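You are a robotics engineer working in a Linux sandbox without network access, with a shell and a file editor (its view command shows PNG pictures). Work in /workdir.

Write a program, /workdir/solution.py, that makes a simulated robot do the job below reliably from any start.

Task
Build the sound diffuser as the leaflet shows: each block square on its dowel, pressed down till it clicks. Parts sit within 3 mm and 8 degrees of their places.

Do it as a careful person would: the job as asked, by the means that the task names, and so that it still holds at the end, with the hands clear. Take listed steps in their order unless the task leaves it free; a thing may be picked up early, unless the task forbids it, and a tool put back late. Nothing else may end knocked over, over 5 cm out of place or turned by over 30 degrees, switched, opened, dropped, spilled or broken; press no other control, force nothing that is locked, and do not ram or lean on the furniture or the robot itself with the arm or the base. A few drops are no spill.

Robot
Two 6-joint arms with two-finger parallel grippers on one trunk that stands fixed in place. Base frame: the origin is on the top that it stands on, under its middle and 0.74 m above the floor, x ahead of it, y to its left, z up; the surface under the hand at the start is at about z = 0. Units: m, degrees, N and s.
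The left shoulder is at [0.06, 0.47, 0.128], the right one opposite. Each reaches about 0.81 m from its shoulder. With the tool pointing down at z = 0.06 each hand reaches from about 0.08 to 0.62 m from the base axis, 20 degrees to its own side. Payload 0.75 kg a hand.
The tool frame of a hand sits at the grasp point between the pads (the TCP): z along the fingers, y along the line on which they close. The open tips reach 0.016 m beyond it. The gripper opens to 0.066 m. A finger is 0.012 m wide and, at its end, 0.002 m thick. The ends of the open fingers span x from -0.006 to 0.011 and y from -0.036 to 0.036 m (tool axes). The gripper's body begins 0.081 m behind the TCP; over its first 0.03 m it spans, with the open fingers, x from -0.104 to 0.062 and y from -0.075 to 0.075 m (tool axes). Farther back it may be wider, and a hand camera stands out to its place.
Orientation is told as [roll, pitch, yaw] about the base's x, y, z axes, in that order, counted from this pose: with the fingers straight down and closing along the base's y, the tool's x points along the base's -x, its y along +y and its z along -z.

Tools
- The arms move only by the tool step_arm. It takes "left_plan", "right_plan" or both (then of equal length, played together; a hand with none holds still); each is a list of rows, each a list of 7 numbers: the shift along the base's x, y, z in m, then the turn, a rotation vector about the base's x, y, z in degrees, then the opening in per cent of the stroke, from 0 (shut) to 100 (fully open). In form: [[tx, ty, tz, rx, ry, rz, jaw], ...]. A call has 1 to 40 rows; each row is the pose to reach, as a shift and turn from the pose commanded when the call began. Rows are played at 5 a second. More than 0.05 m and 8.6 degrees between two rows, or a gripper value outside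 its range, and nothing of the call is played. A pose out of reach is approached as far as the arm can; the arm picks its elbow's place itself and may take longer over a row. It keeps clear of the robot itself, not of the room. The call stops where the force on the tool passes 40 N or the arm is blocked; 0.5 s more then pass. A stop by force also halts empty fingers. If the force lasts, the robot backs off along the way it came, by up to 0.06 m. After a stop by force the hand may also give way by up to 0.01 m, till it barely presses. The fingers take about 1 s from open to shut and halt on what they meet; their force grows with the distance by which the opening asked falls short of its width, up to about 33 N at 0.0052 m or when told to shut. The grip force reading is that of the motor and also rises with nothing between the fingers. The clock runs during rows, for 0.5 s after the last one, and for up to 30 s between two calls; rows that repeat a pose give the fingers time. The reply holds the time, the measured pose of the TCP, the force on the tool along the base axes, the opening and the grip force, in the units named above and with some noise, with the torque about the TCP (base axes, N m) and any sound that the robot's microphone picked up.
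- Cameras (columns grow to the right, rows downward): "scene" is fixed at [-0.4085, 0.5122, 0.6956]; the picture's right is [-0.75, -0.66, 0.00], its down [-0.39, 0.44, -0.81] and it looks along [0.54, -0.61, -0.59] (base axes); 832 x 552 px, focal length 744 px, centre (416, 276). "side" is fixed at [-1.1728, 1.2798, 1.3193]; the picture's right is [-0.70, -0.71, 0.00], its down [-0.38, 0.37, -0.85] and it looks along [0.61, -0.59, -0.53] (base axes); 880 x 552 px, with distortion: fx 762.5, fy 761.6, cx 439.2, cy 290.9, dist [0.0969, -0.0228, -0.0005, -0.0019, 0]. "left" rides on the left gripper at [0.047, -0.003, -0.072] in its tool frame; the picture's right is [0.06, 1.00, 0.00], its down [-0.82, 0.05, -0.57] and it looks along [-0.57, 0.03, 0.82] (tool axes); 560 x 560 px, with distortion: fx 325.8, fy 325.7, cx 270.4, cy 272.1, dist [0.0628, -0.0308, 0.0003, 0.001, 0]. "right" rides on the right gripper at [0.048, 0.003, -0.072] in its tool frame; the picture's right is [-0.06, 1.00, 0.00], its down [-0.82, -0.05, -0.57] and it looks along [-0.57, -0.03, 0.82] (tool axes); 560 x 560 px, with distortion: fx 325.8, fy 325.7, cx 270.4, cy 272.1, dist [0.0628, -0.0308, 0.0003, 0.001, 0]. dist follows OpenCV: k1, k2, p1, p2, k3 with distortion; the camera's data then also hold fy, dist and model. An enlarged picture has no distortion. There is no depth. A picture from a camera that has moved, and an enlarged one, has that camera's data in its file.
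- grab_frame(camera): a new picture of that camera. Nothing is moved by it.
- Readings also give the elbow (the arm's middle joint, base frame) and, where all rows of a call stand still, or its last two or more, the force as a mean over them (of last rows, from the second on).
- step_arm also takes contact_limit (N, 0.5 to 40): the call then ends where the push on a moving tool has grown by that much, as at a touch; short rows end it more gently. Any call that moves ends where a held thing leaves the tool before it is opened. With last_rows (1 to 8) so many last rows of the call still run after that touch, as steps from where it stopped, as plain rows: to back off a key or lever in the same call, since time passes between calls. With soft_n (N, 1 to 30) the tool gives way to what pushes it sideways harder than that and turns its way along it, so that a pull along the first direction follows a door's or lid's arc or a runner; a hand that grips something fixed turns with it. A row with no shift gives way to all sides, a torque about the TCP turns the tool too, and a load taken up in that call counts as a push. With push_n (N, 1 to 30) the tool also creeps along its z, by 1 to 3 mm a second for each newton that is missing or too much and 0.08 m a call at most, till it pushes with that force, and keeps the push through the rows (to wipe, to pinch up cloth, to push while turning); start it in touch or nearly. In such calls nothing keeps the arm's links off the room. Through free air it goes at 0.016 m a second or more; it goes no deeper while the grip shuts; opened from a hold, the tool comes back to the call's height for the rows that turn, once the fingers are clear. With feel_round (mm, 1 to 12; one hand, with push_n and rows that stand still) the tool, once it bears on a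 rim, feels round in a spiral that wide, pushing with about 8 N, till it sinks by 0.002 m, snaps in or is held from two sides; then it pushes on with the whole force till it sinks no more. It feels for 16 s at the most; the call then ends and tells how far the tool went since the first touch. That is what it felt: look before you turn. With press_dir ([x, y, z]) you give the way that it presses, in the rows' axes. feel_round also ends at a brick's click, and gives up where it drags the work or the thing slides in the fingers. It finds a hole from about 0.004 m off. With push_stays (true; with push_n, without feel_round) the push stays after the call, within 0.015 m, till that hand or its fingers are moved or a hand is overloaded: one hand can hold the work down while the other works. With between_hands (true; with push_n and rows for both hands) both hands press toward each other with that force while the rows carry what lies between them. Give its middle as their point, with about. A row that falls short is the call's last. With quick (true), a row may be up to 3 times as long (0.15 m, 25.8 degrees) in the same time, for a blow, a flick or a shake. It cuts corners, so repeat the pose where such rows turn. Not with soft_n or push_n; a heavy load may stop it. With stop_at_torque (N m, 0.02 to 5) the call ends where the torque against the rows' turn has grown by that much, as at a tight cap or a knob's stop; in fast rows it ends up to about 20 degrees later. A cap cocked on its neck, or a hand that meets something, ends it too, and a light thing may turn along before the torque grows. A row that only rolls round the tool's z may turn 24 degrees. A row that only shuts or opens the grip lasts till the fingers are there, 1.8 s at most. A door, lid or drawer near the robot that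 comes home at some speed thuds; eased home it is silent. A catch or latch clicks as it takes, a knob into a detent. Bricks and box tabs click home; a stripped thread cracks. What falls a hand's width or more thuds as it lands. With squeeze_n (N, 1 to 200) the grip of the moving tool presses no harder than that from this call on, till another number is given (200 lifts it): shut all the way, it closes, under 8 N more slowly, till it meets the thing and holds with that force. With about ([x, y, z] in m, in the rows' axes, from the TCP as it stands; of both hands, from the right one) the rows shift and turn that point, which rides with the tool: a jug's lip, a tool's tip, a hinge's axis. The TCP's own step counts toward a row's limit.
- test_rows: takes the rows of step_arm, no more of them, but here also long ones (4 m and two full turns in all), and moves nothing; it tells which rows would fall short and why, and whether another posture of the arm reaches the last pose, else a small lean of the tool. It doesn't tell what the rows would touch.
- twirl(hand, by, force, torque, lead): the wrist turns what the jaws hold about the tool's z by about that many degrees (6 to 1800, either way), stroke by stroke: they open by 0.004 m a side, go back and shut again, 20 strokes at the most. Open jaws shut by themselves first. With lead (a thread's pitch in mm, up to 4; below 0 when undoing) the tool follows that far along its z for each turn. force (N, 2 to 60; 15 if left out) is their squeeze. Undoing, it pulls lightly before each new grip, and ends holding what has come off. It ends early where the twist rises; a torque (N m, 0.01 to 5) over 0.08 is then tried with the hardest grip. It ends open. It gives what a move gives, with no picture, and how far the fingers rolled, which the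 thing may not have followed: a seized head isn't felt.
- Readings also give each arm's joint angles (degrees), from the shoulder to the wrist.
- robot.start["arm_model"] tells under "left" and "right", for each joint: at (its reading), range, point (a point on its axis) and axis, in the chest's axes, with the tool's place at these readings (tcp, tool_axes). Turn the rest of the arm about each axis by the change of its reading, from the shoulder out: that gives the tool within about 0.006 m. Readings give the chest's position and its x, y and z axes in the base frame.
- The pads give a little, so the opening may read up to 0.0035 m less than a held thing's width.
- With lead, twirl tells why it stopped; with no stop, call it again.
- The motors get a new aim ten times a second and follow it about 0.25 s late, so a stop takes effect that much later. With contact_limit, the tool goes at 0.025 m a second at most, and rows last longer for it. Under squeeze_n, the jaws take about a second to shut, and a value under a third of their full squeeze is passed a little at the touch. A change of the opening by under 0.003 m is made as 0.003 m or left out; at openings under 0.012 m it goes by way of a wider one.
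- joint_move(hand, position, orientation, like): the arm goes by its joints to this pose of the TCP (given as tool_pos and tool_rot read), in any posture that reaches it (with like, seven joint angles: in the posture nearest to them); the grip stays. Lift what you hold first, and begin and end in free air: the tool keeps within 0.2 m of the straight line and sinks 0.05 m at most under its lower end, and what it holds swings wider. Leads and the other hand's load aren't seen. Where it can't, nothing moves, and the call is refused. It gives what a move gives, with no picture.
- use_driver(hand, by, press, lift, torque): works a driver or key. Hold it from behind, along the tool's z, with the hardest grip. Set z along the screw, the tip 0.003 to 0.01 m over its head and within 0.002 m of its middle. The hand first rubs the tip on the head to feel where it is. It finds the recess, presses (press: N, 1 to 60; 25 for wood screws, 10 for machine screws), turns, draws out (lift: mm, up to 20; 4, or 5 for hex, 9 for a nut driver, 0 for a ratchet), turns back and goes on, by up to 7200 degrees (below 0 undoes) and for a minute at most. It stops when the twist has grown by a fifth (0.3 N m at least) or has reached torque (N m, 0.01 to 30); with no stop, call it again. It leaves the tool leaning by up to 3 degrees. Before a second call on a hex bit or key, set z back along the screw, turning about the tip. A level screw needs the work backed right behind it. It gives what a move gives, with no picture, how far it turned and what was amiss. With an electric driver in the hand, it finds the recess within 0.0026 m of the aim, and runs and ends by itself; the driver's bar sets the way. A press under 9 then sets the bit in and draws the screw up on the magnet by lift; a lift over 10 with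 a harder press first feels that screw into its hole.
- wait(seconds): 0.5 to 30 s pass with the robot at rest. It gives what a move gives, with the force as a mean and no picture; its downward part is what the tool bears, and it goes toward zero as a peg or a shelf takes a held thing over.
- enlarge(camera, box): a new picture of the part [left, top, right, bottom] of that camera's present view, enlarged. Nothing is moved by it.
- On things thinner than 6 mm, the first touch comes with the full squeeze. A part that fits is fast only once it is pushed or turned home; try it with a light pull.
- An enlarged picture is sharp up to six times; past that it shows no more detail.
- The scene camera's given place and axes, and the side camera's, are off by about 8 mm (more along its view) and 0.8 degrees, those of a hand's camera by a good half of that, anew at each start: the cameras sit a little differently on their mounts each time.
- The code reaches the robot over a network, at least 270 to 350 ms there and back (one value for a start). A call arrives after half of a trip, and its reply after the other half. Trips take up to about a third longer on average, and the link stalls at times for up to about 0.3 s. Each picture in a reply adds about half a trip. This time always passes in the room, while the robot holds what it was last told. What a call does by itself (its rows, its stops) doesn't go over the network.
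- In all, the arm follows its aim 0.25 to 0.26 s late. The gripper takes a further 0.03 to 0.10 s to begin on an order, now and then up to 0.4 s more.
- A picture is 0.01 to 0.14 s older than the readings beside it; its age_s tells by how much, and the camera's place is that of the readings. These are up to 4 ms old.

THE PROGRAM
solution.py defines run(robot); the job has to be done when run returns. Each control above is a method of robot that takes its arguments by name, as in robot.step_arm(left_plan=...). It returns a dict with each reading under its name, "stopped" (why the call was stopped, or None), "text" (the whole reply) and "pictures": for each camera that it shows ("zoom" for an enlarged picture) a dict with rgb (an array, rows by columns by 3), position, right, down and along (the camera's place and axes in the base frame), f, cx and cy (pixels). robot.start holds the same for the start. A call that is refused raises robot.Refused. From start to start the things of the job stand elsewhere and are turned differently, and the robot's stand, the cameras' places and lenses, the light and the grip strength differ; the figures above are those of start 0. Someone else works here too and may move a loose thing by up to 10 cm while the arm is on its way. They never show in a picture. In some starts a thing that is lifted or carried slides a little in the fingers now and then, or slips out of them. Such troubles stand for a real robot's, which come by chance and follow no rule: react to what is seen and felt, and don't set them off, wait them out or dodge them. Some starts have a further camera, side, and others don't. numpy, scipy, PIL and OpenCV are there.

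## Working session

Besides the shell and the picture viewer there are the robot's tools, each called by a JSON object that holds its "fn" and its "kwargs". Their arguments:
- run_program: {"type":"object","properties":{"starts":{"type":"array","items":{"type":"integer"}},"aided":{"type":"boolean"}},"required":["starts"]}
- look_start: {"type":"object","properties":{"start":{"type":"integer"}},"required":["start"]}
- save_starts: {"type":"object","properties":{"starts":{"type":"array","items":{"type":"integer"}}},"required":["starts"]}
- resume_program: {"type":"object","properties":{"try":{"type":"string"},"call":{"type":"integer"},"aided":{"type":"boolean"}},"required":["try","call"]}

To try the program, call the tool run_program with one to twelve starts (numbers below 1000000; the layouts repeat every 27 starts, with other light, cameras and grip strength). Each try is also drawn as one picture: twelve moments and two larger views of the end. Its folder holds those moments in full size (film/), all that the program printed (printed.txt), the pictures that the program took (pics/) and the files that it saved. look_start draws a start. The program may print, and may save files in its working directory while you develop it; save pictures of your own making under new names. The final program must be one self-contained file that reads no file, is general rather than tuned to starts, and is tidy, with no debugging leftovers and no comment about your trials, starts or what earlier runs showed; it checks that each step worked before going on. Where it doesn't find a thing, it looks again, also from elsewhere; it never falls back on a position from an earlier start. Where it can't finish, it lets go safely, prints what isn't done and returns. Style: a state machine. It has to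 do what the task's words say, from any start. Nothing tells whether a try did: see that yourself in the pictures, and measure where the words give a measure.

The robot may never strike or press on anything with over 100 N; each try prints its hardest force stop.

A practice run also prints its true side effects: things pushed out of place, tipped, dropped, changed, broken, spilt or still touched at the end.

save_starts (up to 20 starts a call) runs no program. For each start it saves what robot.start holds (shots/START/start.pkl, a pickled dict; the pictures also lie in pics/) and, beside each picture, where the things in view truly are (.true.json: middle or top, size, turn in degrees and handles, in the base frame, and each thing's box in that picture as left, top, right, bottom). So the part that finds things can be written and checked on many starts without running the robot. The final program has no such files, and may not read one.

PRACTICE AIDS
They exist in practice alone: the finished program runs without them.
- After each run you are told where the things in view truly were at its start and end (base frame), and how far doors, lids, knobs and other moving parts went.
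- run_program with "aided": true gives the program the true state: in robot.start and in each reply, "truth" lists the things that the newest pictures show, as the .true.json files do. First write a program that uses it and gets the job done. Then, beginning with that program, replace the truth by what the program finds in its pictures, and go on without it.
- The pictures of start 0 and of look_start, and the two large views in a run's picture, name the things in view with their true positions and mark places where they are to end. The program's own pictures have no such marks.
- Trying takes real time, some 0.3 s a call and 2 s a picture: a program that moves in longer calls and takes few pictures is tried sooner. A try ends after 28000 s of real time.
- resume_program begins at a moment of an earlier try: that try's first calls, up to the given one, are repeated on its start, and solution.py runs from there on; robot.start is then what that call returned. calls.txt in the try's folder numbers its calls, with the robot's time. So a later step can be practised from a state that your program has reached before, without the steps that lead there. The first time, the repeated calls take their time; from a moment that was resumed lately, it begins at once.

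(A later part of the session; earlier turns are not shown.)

View /workdir/m.png

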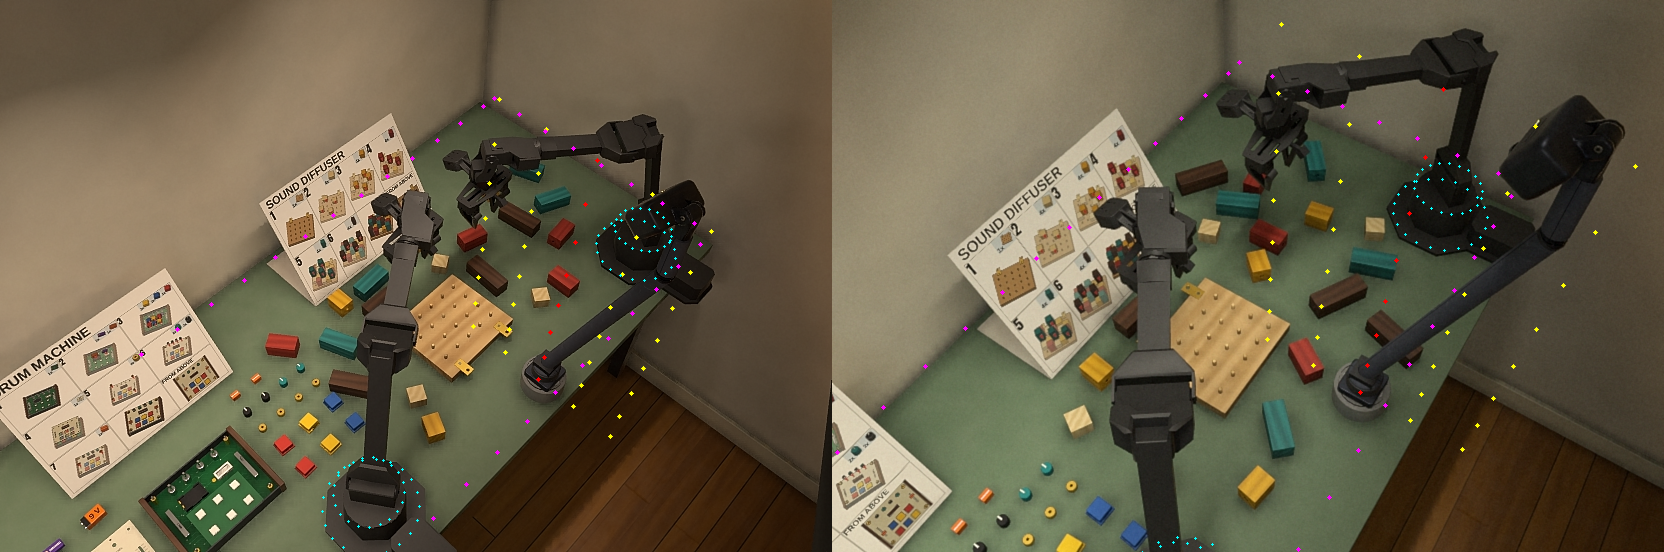

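```bash
cd /workdir; ls -la . dev dev/src; ls runs
```

```text
.:
total 1324
drwxr-xr-x  7 agent agent    4096 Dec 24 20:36 .
drwxr-xr-x 22 root  root     4096 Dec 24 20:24 ..
drwxr-xr-x  3 agent agent    4096 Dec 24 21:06 dev
-rw-r--r--  1 agent agent 1313367 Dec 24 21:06 m.png
drwxr-xr-x  2 agent agent    4096 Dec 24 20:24 pics
drwxr-xr-x 11 agent agent    4096 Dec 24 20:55 runs
drwxr-xr-x 22 agent agent    4096 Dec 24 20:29 shots
-rw-r--r--  1 agent agent    5876 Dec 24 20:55 solution.py
drwxr-xr-x  3 agent agent    4096 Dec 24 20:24 start0

dev:
total 256
drwxr-xr-x 3 agent agent  4096 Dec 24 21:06 .
drwxr-xr-x 7 agent agent  4096 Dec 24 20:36 ..
-rw-r--r-- 1 agent agent   500 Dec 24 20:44 a1.py
-rw-r--r-- 1 agent agent  1048 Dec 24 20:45 a2.py
-rw-r--r-- 1 agent agent   551 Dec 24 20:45 a3.py
-rw-r--r-- 1 agent agent  1720 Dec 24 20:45 a4.py
-rw-r--r-- 1 agent agent   319 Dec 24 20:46 a5.py
-rw-r--r-- 1 agent agent   409 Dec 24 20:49 a6.py
-rw-r--r-- 1 agent agent   718 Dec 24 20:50 a7.py
-rw-r--r-- 1 agent agent  1407 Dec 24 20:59 a8.py
-rw-r--r-- 1 agent agent  2076 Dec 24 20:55 arm0.py
-rw-r--r-- 1 agent agent  1241 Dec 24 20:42 col.py
-rw-r--r-- 1 agent agent  2459 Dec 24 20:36 kin.py
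-rw-r--r-- 1 agent agent  1056 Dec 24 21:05 lib.py
-rw-r--r-- 1 agent agent  1661 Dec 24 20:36 p1.py
-rw-r--r-- 1 agent agent  1072 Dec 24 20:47 p2.py
-rw-r--r-- 1 agent agent  1368 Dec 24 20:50 p3.py
-rw-r--r-- 1 agent agent  1341 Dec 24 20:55 p4.py
-rw-r--r-- 1 agent agent 80335 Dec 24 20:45 pnp0.pkl
-rw-r--r-- 1 agent agent 80335 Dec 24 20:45 pnp4.pkl
-rw-r--r-- 1 agent agent   393 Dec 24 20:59 show.py
drwxr-xr-x 2 agent agent  4096 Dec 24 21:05 src
-rw-r--r-- 1 agent agent   694 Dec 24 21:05 t1.py
-rw-r--r-- 1 agent agent   973 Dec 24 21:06 t2.py
-rw-r--r-- 1 agent agent  6266 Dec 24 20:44 vis0.py

dev/src:
total 32
drwxr-xr-x 2 agent agent  4096 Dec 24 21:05 .
drwxr-xr-x 3 agent agent  4096 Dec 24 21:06 ..
-rw-r--r-- 1 agent agent  6441 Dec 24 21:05 a_base.py
-rw-r--r-- 1 agent agent 15390 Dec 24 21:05 b_vision.py
002_start0
003_start0
004_start0
004_start4
005_start0
006_start0
007_start0
007_start5
008_start0
```

```bash
cd /workdir/dev; cat src/a_base.py; cat src/b_vision.py
```

```text
"""Builds the sound diffuser: twenty blocks, each pressed on to its dowel in the leaflet's order.

Each arm first calibrates its joints and its camera on the board, then the table is surveyed. A block
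that lies on its side is stood up on a free spot, hole down, taken again from above, lined up with its
dowel by eye and pressed till it clicks. Lengths are in metres, angles in radians, poses are 4 x 4.
"""
import itertools

import cv2
import numpy as np
from scipy.optimize import least_squares
from scipy.spatial.transform import Rotation

# ---------------------------------------------------------------------------------------- the kit

DEG = np.pi / 180
WIDTH = 0.038
LENGTH = {"cream": 0.03, "yellow": 0.05, "red": 0.07, "teal": 0.09, "brown": 0.11}  # in the order of the steps
LEAFLET = (("red", "cream", "teal", "yellow", "brown"),  # "from above", with the hangers at the top
           ("teal", "brown", "red", "cream", "yellow"),
           ("cream", "yellow", "teal", "brown", "red"),
           ("brown", "red", "cream", "yellow", "teal"))
SLOTS = list(itertools.product(range(4), range(5)))
PITCH = 0.04
FIRST_ROW = 0.052                           # the board's frame: middle of its face, y toward the hangers
SLAB = np.array([0.11, 0.098, 0.011])       # half sizes
FACE_Z = 0.026
DOWEL_HEIGHT = 0.013
DOWEL_TIP = 0.00275                         # radius
HANGER = np.array([0.009, 0.021, 0.001])    # half sizes
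HANGER_AT = (0.07, 0.099)

# --------------------------------------------------------------------------------------- geometry

X, Y, Z = np.eye(3)
CORNERS = np.array(list(itertools.product((-1, 1), repeat=3)), float)


def rx(a):
    c, s = np.cos(a), np.sin(a)
    return np.array([[1, 0, 0], [0, c, -s], [0, s, c]])


def ry(a):
    c, s = np.cos(a), np.sin(a)
    return np.array([[c, 0, s], [0, 1, 0], [-s, 0, c]])


def rz(a):
    c, s = np.cos(a), np.sin(a)
    return np.array([[c, -s, 0], [s, c, 0], [0, 0, 1]])


def frame(rotation=np.eye(3), place=(0, 0, 0)):
    pose = np.eye(4)
    pose[:3, :3] = rotation
    pose[:3, 3] = place
    return pose


def shift(x=0.0, y=0.0, z=0.0):
    return frame(place=(x, y, z))


def inverse(pose):
    return frame(pose[:3, :3].T, -pose[:3, :3].T @ pose[:3, 3])


def apply(pose, points):
    return np.asarray(points) @ pose[:3, :3].T + pose[:3, 3]


def difference(pose, origin):
    """The turn and the shift, in base axes, that lead from origin to pose."""
    turn = cv2.Rodrigues(pose[:3, :3] @ origin[:3, :3].T)[0].ravel()
    return np.concatenate([turn, pose[:3, 3] - origin[:3, 3]])


def displaced(pose, step):
    """The pose after a turn about its own origin and a shift; undoes difference()."""
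    step = np.asarray(step, float)
    return frame(cv2.Rodrigues(step[:3])[0] @ pose[:3, :3], pose[:3, 3] + step[3:])


def distance(a, b):
    return float(np.linalg.norm(a[:3, 3] - b[:3, 3]))


def angle(a, b):
    return float(np.linalg.norm(difference(a, b)[:3]))


def heading(vector):
    return float(np.arctan2(vector[1], vector[0]))


def slot_pose(slot):
    """The foot of a dowel in the board's frame."""
    return shift(PITCH * (slot[1] - 2), FIRST_ROW - PITCH * slot[0])


# ------------------------------------------------------------------------------------- kinematics

SHOULDER = {"left": np.array([0.06, 0.47, 0.128]), "right": np.array([0.06, -0.47, 0.128])}
MIRROR = {"left": np.array([-1, 1, 1, -1, 1, -1]), "right": np.ones(6)}
UPPER_ARM, ELBOW_BEND, FOREARM, HAND = 0.30585, 11.227 * DEG, 0.3, 0.1997
DOWN = np.diag([-1.0, 1.0, -1.0])
WRIST_TO_TOOL = np.array([[0.0, 0, 1], [0, 1, 0], [-1, 0, 0]])
JOINT_LOW = np.array([-170, -98, 22, -168, 18, -168]) * DEG     # clear of the stops and the singular postures
JOINT_HIGH = np.array([170, 64, 165, 168, 120, 168]) * DEG
STROKE = 0.066
TIP = 0.016                                                     # of the fingers, beyond the tool's origin


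def tool_axes(yaw, lean=0.0, roll=0.0):
    """Fingers down, leaning toward the heading yaw, with the camera on the side that they lean away from."""
    return rz(yaw) @ ry(-lean) @ rx(roll) @ DOWN


def linkage(side, q):
    """The elbow, the wrist and the tool's pose at these joint angles."""
    base = rz(q[0])
    elbow = SHOULDER[side] + base @ ry(q[1] + ELBOW_BEND)[:, 2] * UPPER_ARM
    forearm = base @ ry(q[1] + q[2] - np.pi / 2)
    wrist = elbow + forearm[:, 0] * FOREARM
    hand = forearm @ rx(q[3]) @ ry(q[4]) @ rx(q[5])
    return elbow, wrist, frame(hand @ WRIST_TO_TOOL, wrist + hand[:, 0] * HAND)


def forward(side, q):
    return linkage(side, q)[2]


def solve(side, pose):
    """Joint angles for a tool pose, elbow up; a wrist out of reach gives the stretched arm."""
    hand = pose[:3, :3] @ WRIST_TO_TOOL.T
    wrist = pose[:3, 3] - hand[:, 0] * HAND - SHOULDER[side]
    span = min(max(float(wrist @ wrist), 0.01) ** 0.5, UPPER_ARM + FOREARM - 1e-6)
    at_shoulder = np.arccos((UPPER_ARM ** 2 + span ** 2 - FOREARM ** 2) / (2 * UPPER_ARM * span))
    at_elbow = np.arccos((UPPER_ARM ** 2 + FOREARM ** 2 - span ** 2) / (2 * UPPER_ARM * FOREARM))
    q0 = heading(wrist)
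    q1 = np.arctan2(np.hypot(wrist[0], wrist[1]), wrist[2]) - at_shoulder - ELBOW_BEND
    q2 = ELBOW_BEND + np.pi - at_elbow
    rest = (rz(q0) @ ry(q1 + q2 - np.pi / 2)).T @ hand
    return np.array([q0, q1, q2, np.arctan2(rest[1, 0], -rest[2, 0]), np.arccos(min(max(rest[0, 0], -1), 1)),
                     np.arctan2(rest[0, 1], rest[0, 2])])


def reach(side, pose, margin=0.0):
    """Joint angles for a pose that the arm takes with ease, or None."""
    q = solve(side, pose)
    return q if (q > JOINT_LOW + margin).all() and (q < JOINT_HIGH - margin).all() else None


def jacobian(side, q, point=(0, 0, 0)):
    """Turn and shift of a point of the tool for each joint."""
    at = shift(*point)
    pose = forward(side, q) @ at
    return np.array([difference(forward(side, q + 1e-4 * e) @ at, pose) for e in np.eye(6)]).T / 1e-4


def weight_torque(q):
    """What the arm's own weight asks of each joint, in N m."""
    forearm = ry(q[1] + q[2] - np.pi / 2)
    pitch = forearm @ rx(q[3]) @ ry(q[4])
    hand = pitch @ rx(q[5]) @ [0.09, 0, 0.015]
    wrist = 8.83 * np.array([-hand[1], hand[0], 0])
    elbow = wrist[1] + 4.15 * forearm[0, 0]
    shoulder = elbow + 22.4 * UPPER_ARM * np.sin(q[1] + ELBOW_BEND)
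    return np.array([0, shoulder, elbow, wrist @ forearm[:, 0], wrist @ pitch[:, 1], wrist @ pitch[:, 0]])


# ----------------------------------------------------------------------------------------- vision

FINGER = np.array([(x, y, z) for z, xs, thickness in ((0.016, (-0.006, 0.011), 0.003), (-0.01, (-0.014, 0.018), 0.012),
                                                      (-0.045, (-0.026, 0.032), 0.025), (-0.06, (-0.027, 0.032), 0.025))
                   for x in xs for y in (0, thickness)])    # outline of the finger on +y, from its pad outward


class Box:
    """A rigid box: the pose of its middle, its half sizes and the name of its colour."""

    def __init__(self, colour, pose, half):
        self.colour, self.pose, self.half = colour, pose, np.asarray(half, float)

    def corners(self):
        return apply(self.pose, CORNERS * self.half)

    def moved(self, motion):
        return Box(self.colour, motion @ self.pose, self.half)


class Block(Box):
    """A block; its z runs along its length, and hole > 0 is evidence that the hole is in the -z end."""

    def __init__(self, colour, pose):
        super().__init__(colour, pose, (WIDTH / 2, WIDTH / 2, LENGTH[colour] / 2))
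        self.hole = 0.0
        self.failures = 0


def colour_classes(rgb, table):
    """Masks by colour. table is the table's (log red / green, log blue / green, green) in the same light."""
    log = np.log(rgb + 4)
    a = log[..., 0] - log[..., 1] - table[0]
    b = log[..., 2] - log[..., 1] - table[1]
    bright = rgb[..., 1] / table[2]
    warm = (a > 0.13) & (a < 0.68)
    reddish = b > 0.31 - 1.12 * a
    wood = warm & ~reddish & (b > -0.6) & (bright > 0.3)
    return {"table": (abs(a) < 0.11) & (b > -0.3) & (b < 0.1) & (bright < 1.9),
            "teal": a < -0.2,
            "red": a > 0.68,
            "yellow": warm & (b < -0.5),
            "brown": warm & (a > 0.25) & (b > -0.5) & (reddish | (bright < 0.5)),
            "cream": wood,
            "wood": wood,
            "paper": (a > 0.03) & (a < 0.26) & (b > -0.06) & (b < 0.32) & (bright > 1.3)}


class View:
    """One picture of a hand's camera, with what the arm read when it was taken."""

    def __init__(self, picture, side, reading, gap, table):
        self.rgb = picture["rgb"].astype(np.float32)
        self.focal = np.array([picture["f"], picture.get("fy", picture["f"])])
        self.centre = np.array([picture["cx"], picture["cy"]]) - 0.5
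        self.dist = np.array(picture.get("dist", np.zeros(5)), float)
        self.size = np.array(self.rgb.shape[1::-1])
        self.side, self.reading, self.gap = side, reading, gap
        self.pose = self.tool = self.fingers = None
        smooth = cv2.GaussianBlur(self.rgb, (0, 0), 0.9)
        log = np.log(smooth[::3, ::3] + 4).reshape(-1, 3)
        tone = np.column_stack([log[:, 0] - log[:, 1], log[:, 2] - log[:, 1], smooth[::3, ::3, 1].ravel()])
        green = (abs(tone[:, 0] - table[0]) < 0.1) & (abs(tone[:, 1] - table[1]) < 0.15) & (tone[:, 2] > 40)
        self.table = np.median(tone[green], axis=0) if green.sum() > 600 else table
        self.masks = colour_classes(smooth, self.table)

    def place(self, tool, mount):
        """Sets where the camera was, and masks the fingers."""
        self.tool, self.pose = tool, tool @ mount
        mask = np.zeros(self.rgb.shape[:2], np.uint8)
        for sign in (-1, 1):
            outline = self.project(apply(tool, (FINGER + Y * self.gap / 2) * [1, sign, 1]))
            cv2.fillConvexPoly(mask, cv2.convexHull(outline.clip(-5000, 5000).astype(np.int32)), 1)
        self.fingers = cv2.dilate(mask, np.ones((13, 13), np.uint8)) > 0

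    def project(self, points):
        local = (points - self.pose[:3, 3]) @ self.pose[:3, :3]
        depth = np.maximum(local[..., 2], 1e-4)
        x, y = local[..., 0] / depth, local[..., 1] / depth
        r = np.minimum(x * x + y * y, 2.5)
        k1, k2, p1, p2 = self.dist[:4]
        radial = 1 + r * (k1 + k2 * r)
        xy = np.clip(x * y, -2, 2)
        return np.stack([x * radial + 2 * p1 * xy + p2 * (r + 2 * np.minimum(x * x, 2.5)),
                         y * radial + 2 * p2 * xy + p1 * (r + 2 * np.minimum(y * y, 2.5))], -1) * self.focal + self.centre

    def pixels(self, points, behind_fingers=False):
        """Rows and columns of these points, and which of them the picture shows."""
        uv = self.project(points)
        shown = ((uv > 4) & (uv < self.size - 5)).all(-1)
        index = np.where(shown[..., None], uv + 0.5, 0).astype(int)
        index = index[..., 1], index[..., 0]
        return index, shown if behind_fingers else shown & ~self.fingers[index]

    def sample(self, uv):
        return cv2.remap(self.rgb, uv.astype(np.float32), None, cv2.INTER_LINEAR, borderMode=cv2.BORDER_REPLICATE)

    def hidden(self, points, boxes):
        """Which points have one of these boxes between them and the camera."""
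        hidden = np.zeros(len(points), bool)
        rays = points - self.pose[:3, 3]
        short = 1 - 0.003 / np.linalg.norm(rays, axis=1)
        for box in boxes:
            eye = (self.pose[:3, 3] - box.pose[:3, 3]) @ box.pose[:3, :3]
            local = rays @ box.pose[:3, :3] + 1e-12
            half = box.half + 0.0006
            low, high = (-half - eye) / local, (half - eye) / local
            enter, leave = np.minimum(low, high).max(1), np.maximum(low, high).min(1)
            hidden |= (enter < leave) & (enter < short) & (leave > 0)
        return hidden


def box_edges(view, box):
    """Samples on the edges that face the camera: rows of point, direction, inner point, is it the outline."""
    eye = apply(inverse(box.pose), view.pose[:3, 3])
    rows = [np.zeros((0, 10))]
    for k, si, sj in itertools.product(range(3), (-1, 1), (-1, 1)):
        i, j = (k + 1) % 3, (k + 2) % 3
        faces = int(si * eye[i] > box.half[i]) + int(sj * eye[j] > box.half[j])
        if faces:
            ends = np.zeros((2, 3))
            ends[:, i], ends[:, j], ends[:, k] = si * box.half[i], sj * box.half[j], (-box.half[k], box.half[k])
            span = np.linalg.norm(np.diff(view.project(apply(box.pose, ends)), axis=0))
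            count = int(np.clip(span / 10, 1, 40))
            points = ends[0] + (np.arange(count)[:, None] + 0.75) / (count + 0.5) * (ends[1] - ends[0])
            rows.append(np.column_stack([apply(box.pose, points), np.tile(box.pose[:3, k], (count, 1)),
                                         apply(box.pose, points * 0.99), np.full(count, faces == 1)]))
    return np.vstack(rows)


def disc_edges(centres):
    """The same rows for the flat tips of dowels."""
    turn = np.arange(8) * np.pi / 4
    out = np.tile(np.column_stack([np.cos(turn), np.sin(turn), 0 * turn]), (len(centres), 1))
    centres = np.repeat(centres, 8, axis=0)
    return np.column_stack([centres + out * DOWEL_TIP, np.cross(Z, out), centres, np.ones(len(out))])


def find_edges(view, rows, colour, radius):
    """Searches across each sample for steps in colour: the normals, up to three places on each, their weights."""
    uv = view.project(rows[:, :3])
    along = view.project(rows[:, :3] + 1e-3 * rows[:, 3:6]) - uv
    along /= np.linalg.norm(along, axis=1, keepdims=True) + 1e-12
    normal = along[:, ::-1] * [-1, 1]
    normal *= np.sign(((uv - view.project(rows[:, 6:9])) * normal).sum(1, keepdims=True))
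    across = np.arange(-radius - 2.5, radius + 2.6, 0.5)
    strip = np.arange(-1, 2) if colour == "dowel" else np.arange(-3, 4)
    grid = uv[:, None, None] + across[:, None, None] * normal[:, None, None] + strip[:, None] * along[:, None, None]
    profile = view.sample(grid.reshape(len(uv), -1, 2)).reshape(len(uv), len(across), len(strip), 3).mean(2)
    step = profile[:, 7:-3] - profile[:, 3:-7]
    strength = np.linalg.norm(step, axis=2)
    inside, outside = colour_classes(profile[:, :-10], view.table), colour_classes(profile[:, 10:], view.table)
    if colour == "dowel":
        likely = inside["wood"] & outside["wood"] & (step.sum(2) < 0)
    else:
        own = inside[colour] | (profile[:, :-10].max(2) < 32) & ~inside["table"]
        alike = outside[colour] | (profile[:, 10:].max(2) < 32) & ~outside["table"]
        likely = own * np.where(rows[:, 9:] > 0, np.where(outside[colour], 0.35, 1), alike)
    weight = np.clip((strength / (profile[:, 5:-5].mean(2) + 25) - 0.05) / 0.2, 0, 1) * likely
    before, peak, after = strength[:, :-2], strength[:, 1:-1], strength[:, 2:]
    weight = weight[:, 1:-1] * ((peak >= before) & (peak > after))
    offset = across[6:-6] + np.clip(0.25 * (before - after) / np.minimum(before - 2 * peak + after, -1e-6), -0.5, 0.5)
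    best = np.argsort(-weight, axis=1)[:, :3]
    places = np.take_along_axis(offset, best, 1) + (uv * normal).sum(1, keepdims=True)
    return normal, places, np.take_along_axis(weight, best, 1)


class Fit:
    """A rigid thing's pose, fitted to the edges in one view.

    parts are its boxes and dowels the tips of its bare dowels, both in its own frame; spread is how far
    (turn, shift) the guess may be off, radii are the search widths in pixels, others may hide it.
    support is the share of the expected edges that were found, count their number.
    """

    def __init__(self, view, guess, parts, spread, radii, others=(), dowels=(), held=False):
        self.pose, self.support, self.count = guess, 0.0, 0.0
        self.information = np.zeros((6, 6))
        prior = np.diag(np.asarray(spread, float) ** -2)
        for radius in radii:
            boxes = [part.moved(self.pose) for part in parts]
            groups = [(box.colour, box_edges(view, box), box) for box in boxes if box.colour != "brass"]
            if len(dowels) and radius <= 3:
                groups.append(("dowel", disc_edges(apply(self.pose, dowels)), None))
            found = []
            for colour, rows, owner in groups:
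                rows = rows[view.pixels(rows[:, :3], held)[1]]
                rows = rows[~view.hidden(rows[:, :3], [box for box in [*boxes, *others] if box is not owner])]
                if len(rows):
                    found.append((apply(inverse(self.pose), rows[:, :3]), *find_edges(view, rows, colour, radius)))
            if not found:
                return
            local, normal, places, weights = map(np.concatenate, zip(*found))
            for sigma in np.geomspace(radius / 1.5, max(0.7, radius / 6), 6):
                points = apply(self.pose, local)
                seen = (view.project(points + 1e-5 * np.eye(4, 3, -1)[:, None]) * normal).sum(2)
                slope = (seen[1:] - seen[0]).T / 1e-5
                errors = places - seen[0][:, None]
                share = weights * np.exp(-0.5 * (errors / sigma) ** 2)
                total = share.sum(1)
                error = (share * errors).sum(1) / (total + 1e-12)
                trust = total / (total + 0.15) * weights.max(1) / sigma ** 2
                design = np.hstack([np.cross(points - self.pose[:3, 3], slope), slope])
                self.information = design.T @ (design * trust[:, None])
                pull = design.T @ (trust * error) - prior @ difference(self.pose, guess)
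                self.pose = displaced(self.pose, np.linalg.solve(self.information + prior, pull))
            hit = ((abs(errors) < 1.0) & (weights > 0.1)).any(1)
            self.support, self.count = float(hit.mean()), int(hit.sum())


def fit_block(view, block, spread, radii, others=(), held=False):
    return Fit(view, block.pose, [Box(block.colour, np.eye(4), block.half)], spread, radii, others, held=held)


def spread(tilt, yaw, level, height):
    """Six standard deviations from degrees and millimetres."""
    return np.array([tilt * DEG, tilt * DEG, yaw * DEG, level / 1000, level / 1000, height / 1000])


class Board:
    """The dowel board and the blocks that are on it, by slot and in its own frame."""

    def __init__(self, pose):
        self.pose = pose
        self.seated = {}

    def parts(self):
        hangers = [Box("brass", shift(sign * HANGER_AT[0], HANGER_AT[1], HANGER[2]), HANGER) for sign in (-1, 1)]
        return [Box("wood", shift(z=-SLAB[2]), SLAB), *hangers, *self.seated.values()]

    def boxes(self):
        return [part.moved(self.pose) for part in self.parts()]

    def dowels(self):
        return np.array([slot_pose(slot)[:3, 3] + Z * DOWEL_HEIGHT for slot in SLOTS if slot not in self.seated])

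    def fit(self, view, doubt, radii, others=(), guess=None):
        return Fit(view, self.pose if guess is None else guess, self.parts(), doubt, radii, others, self.dowels())

    def search(self, view, near=None):
        """Finds the board anywhere in a view, or within 0.06 m and 12 degrees of near; returns the best fit."""
        grid = Grid(0.004)
        index, shown = view.pixels(grid.points(FACE_Z))
        wood, table = (view.masks[name][index] & shown for name in ("wood", "table"))
        yaws = np.arange(0, 180, 4) * DEG if near is None else heading(near[:3, 0]) + np.arange(-12, 13, 3) * DEG
        allowed = True if near is None else np.linalg.norm(grid.points(FACE_Z) - near[:3, 3], axis=2) < 0.06
        guesses = grid.rectangles(wood - 2.0 * table, 1.0 * table - wood, SLAB[:2], yaws, allowed, 0.016)
        fits = []
        for _, place, yaw in guesses[:3 if self.seated else 1]:
            for turn in (0, np.pi) if near is None else (0,):
                fits.append(self.fit(view, spread(4, 5, 15, 15), (24, 12, 6, 3, 3),
                                     guess=frame(rz(yaw + turn), (*place, FACE_Z))))
        return max(fits, key=lambda fit: fit.count)


class Grid:
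    """Square cells over the table; rows run along x, columns along y."""

    def __init__(self, cell, low=(-0.12, -0.76), high=(0.8, 0.8)):
        self.cell, self.low = cell, np.array(low)
        self.shape = tuple(int(n) for n in np.ceil((np.array(high) - low) / cell))

    def points(self, z=0.0):
        x, y = np.indices(self.shape) * self.cell + self.low[:, None, None]
        return np.stack([x, y, np.full(self.shape, z)], -1)

    def index(self, points):
        index = np.clip((points[..., :2] - self.low) / self.cell + 0.5, 0, np.array(self.shape) - 1).astype(int)
        return index[..., 0], index[..., 1]

    def fill(self, image, points, value):
        """Paints the convex hull of these points."""
        cells = (points[:, 1::-1] - self.low[::-1]) / self.cell
        cv2.fillConvexPoly(image, cv2.convexHull((cells * 16).astype(np.int32)), value, shift=4)

    def rectangles(self, inner, outer, half, yaws, allowed, rim):
        """For each yaw the best (score, place, yaw) of a rectangle with inner inside and outer on a rim round it."""
        radius = int((np.hypot(*half) + rim) / self.cell) + 1
        cells = (np.indices((2 * radius + 1,) * 2).transpose(1, 2, 0) - radius) * self.cell
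        results = []
        for yaw in yaws:
            beyond = (abs(cells @ rz(yaw)[:2, :2]) - half).max(2)
            score = 0
            for image, kernel, share in ((inner, beyond < 0, 1.0), (outer, (beyond > 0) & (beyond < rim), 0.5)):
                score = score + cv2.filter2D(image.astype(np.float32), -1, np.float32(kernel * share / kernel.sum()),
                                             borderType=cv2.BORDER_CONSTANT)
            best = np.unravel_index(np.argmax(np.where(allowed, score, -9)), self.shape)
            results.append((float(score[best]), self.low + np.array(best) * self.cell, yaw))
        return sorted(results, key=lambda result: -result[0])
```

```bash
cd /workdir/dev; cat lib.py; cat arm0.py; cat p4.py; cat t1.py
```

```text
import glob,pickle,sys,time,os
for _f in sorted(glob.glob('/workdir/dev/src/*.py')): exec(compile(open(_f).read(),_f,'exec'))
np.set_printoptions(precision=2,suppress=True,linewidth=170)
U=np.array([57.3]*3+[1000]*3)
def draw(v,boxes=(),dowels=(),sc=1,text='',gamma=1):
    im=cv2.resize(v.rgb,None,fx=sc,fy=sc,interpolation=cv2.INTER_CUBIC).clip(0,255)
    im=(255*(im/255)**gamma).astype('u1')
    rows=[box_edges(v,b) for b in boxes]+([disc_edges(dowels)] if len(dowels) else [])
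    for E in rows:
        for u in v.project(E[:,:3]):
            if abs(u).max()<5000: cv2.circle(im,tuple(int(x) for x in ((u+.5)*sc-.5)*16),14,(255,0,255),-1,cv2.LINE_AA,4)
    cs,_=cv2.findContours(v.fingers.astype('u1'),0,1);cv2.drawContours(im,[(c*sc).astype('i4') for c in cs],-1,(0,120,255))
    cv2.putText(im,text,(5,im.shape[0]-8),0,.6,(255,255,255),2)
    return im
def sheet(ims,n=3,f='/workdir/m.png'):
    ims=list(ims)
    while len(ims)%n: ims.append(ims[0]*0)
    cv2.imwrite(f,np.vstack([np.hstack(ims[i:i+n]) for i in range(0,len(ims),n)])[...,::-1])
SOFT=np.radians([.147,.147,.127,.45,.45,.45])
def grav(q):
    e=UP*np.sin(q[1]+OFF);el=np.pi/2-q[1]-q[2];f=np.cos(el)
    F=ry(-el);W=F@rx(q[3])@ry(q[4]);W2=W@rx(q[5]);c=W2@[.09,0,.015];m=.9
    tw=np.cross(c,[0,0,-m]);t2=(m*(.3*f+c[0])+.9*.17*f);t1=t2+(m+.9)*e+.8*e*.6
    return 9.81*np.array([0,t1,t2,tw@F[:,0],tw@W[:,1],tw@W[:,0]])
def band(q): return np.radians([.33,.2+.066*abs(grav(q)[1]),.42,.16,.16,.3])
def jac(h,q):
    M=fk(h,q);return np.array([(fk(h,q+e*1e-5)-M)[:3,3]/1e-5 for e in np.eye(6)]).T
class Arm:
    def __init__(s,robot,h,off):
        s.robot,s.h,s.off,s.jaw=robot,h,np.radians(off),100;s.bias=np.zeros(6)
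    def got(s,r): s.r=r;s.q=ik(s.h,pose(r,s.h))+s.off;s.M=fk(s.h,s.q);return r
    def jump(s,M):
        q=ik(s.h,M);s.cmd=fk(s.h,q-s.off-SOFT*grav(q));s.got(jmove(s.robot,s.h,s.cmd))
    def play(s,qs,**kw):
        rows=[]
        for q in qs:
            M=fk(s.h,q-s.off-SOFT*grav(q)+s.bias);rows.append([*(M-s.cmd)[:3,3].tolist(),*Rot.from_matrix(M[:3,:3]@s.cmd[:3,:3].T).as_rotvec(degrees=True).tolist(),s.jaw])
        s.cmd=M;return s.got(s.robot.step_arm(**{s.h+'_plan':rows},**kw))
    def line(s,M,step=.02,force=None,**kw):
        d=(M-s.M)[:3,3];w=Rot.from_matrix(M[:3,:3]@s.M[:3,:3].T).as_rotvec()
        n=int(max(1,np.ceil(np.linalg.norm(d)/step),np.ceil(np.linalg.norm(w)/.09)))
        qs=[];last=s.q.copy();sg=np.zeros(6)
        for k in range(1,n+1):
            q=ik(s.h,T(Rot.from_rotvec(w*k/n).as_matrix()@s.M[:3,:3],s.M[:3,3]+d*k/n))
            mv=abs(q-last)>np.radians(.05);sg[mv]=np.sign(q-last)[mv];last[mv]=q[mv];qs.append(q+band(q)*sg)
        if force is not None: qs+=[qs[-1]+SOFT*(jac(s.h,q).T@force)*x for x in(.5,1,1)]
        else: qs+=[qs[-1],q]
        return s.play(qs,**kw)
    def settle(s,M,tol=.0005,n=6):
        for i in range(n):
            e=np.linalg.norm((M-s.M)[:3,3])
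            if e<tol: break
            s.line(M)
        return i,np.round((s.M-M)[:3,3]*1e3,1)
    def grip(s,jaw,**kw):
        s.jaw=jaw;return s.got(s.robot.step_arm(**{s.h+'_plan':[[0,0,0,0,0,0,jaw]]*2},**kw))
def run(robot):
    np.set_printoptions(precision=1,suppress=True,linewidth=170)
    jmove(robot,'left',T(down(0),[.28,.4,.2]));A=Arm(robot,'right',[-0.8,-0.08,0.56,1.41,0.1,-2.11]);log=[]
    def pic(tag): log.append((tag,A.M,strip(A.r),robot.grab_frame(camera='right')['pictures']['right']))
    def extra(r): return [l for l in r['text'].split('\n') if not l.startswith(('left','right_','chest','time','right joints'))]
    A.jump(T(down(54),[.4,-.17,.1]));pic('pre')
    G=T(down(54),[.4,-.17,.032]);A.line(G);print(A.settle(G));pic('at')
    r=A.grip(0);print(r['right_finger_gap'],r['right_grasp_force'],extra(r));z0=A.M[2,3]
    A.line(T(down(54),[.4,-.17,.09]));pic('held')
    def P(dx,z): return T(down(90),[.257+dx*1e-3,-.07,z0+.022+z*1e-3])
    A.line(P(0,40))
    for dx in(6,4,3,2,1,0):
        A.line(P(dx,28));A.line(P(dx,18),.005);s=A.settle(P(dx,18));pic(f'h{dx}');o=[]
        for z in(14,10,6,2):
            r=A.line(P(dx,z),.002);o.append((A.M-P(0,0))[:3,3]*1e3)
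            if extra(r): print(extra(r))
        print(dx,s,*o,r['right_wrist_force'])
    for F in(4,8,12,16,20,25):
        r=A.line(P(0,0),.002,force=np.array([0,0,-F]));print(F,(A.M-P(0,0))[:3,3]*1e3,r['right_wrist_force'],r['stopped'],extra(r))
    pic('in');A.line(A.M);A.grip(85);A.line(P(0,60));pic('out')
    pickle.dump(log,open('log.pkl','wb'))
from lib import *
board,log=pickle.load(open('../runs/004_start4/cal.pkl','rb'));B=Board(None);ims=[]
for h,_,r,pic in log[::3]:
    tool=frame(Rotation.from_euler('xyz',r[h+'_tool_rot'],degrees=True).as_matrix()@DOWN,r[h+'_tool_pos'])
    C=frame(Rotation.from_matrix(np.array([pic['right'],pic['down'],pic['along']]).T).as_matrix(),pic['position'])
    t=time.time();v=View(pic,h,None,r[h+'_finger_gap'],np.array([-.09,-.3,85]));v.place(tool,inverse(tool)@C)
    f=B.search(v);print(h,f.count,round(f.support,2),f.pose[:3,3]*1e3,round(heading(f.pose[:3,0])*57.3),round(time.time()-t,2));B.pose=f.pose
    ims.append(draw(v,B.boxes(),apply(B.pose,B.dowels())))
sheet([ims[i] for i in(0,2,9)])
```

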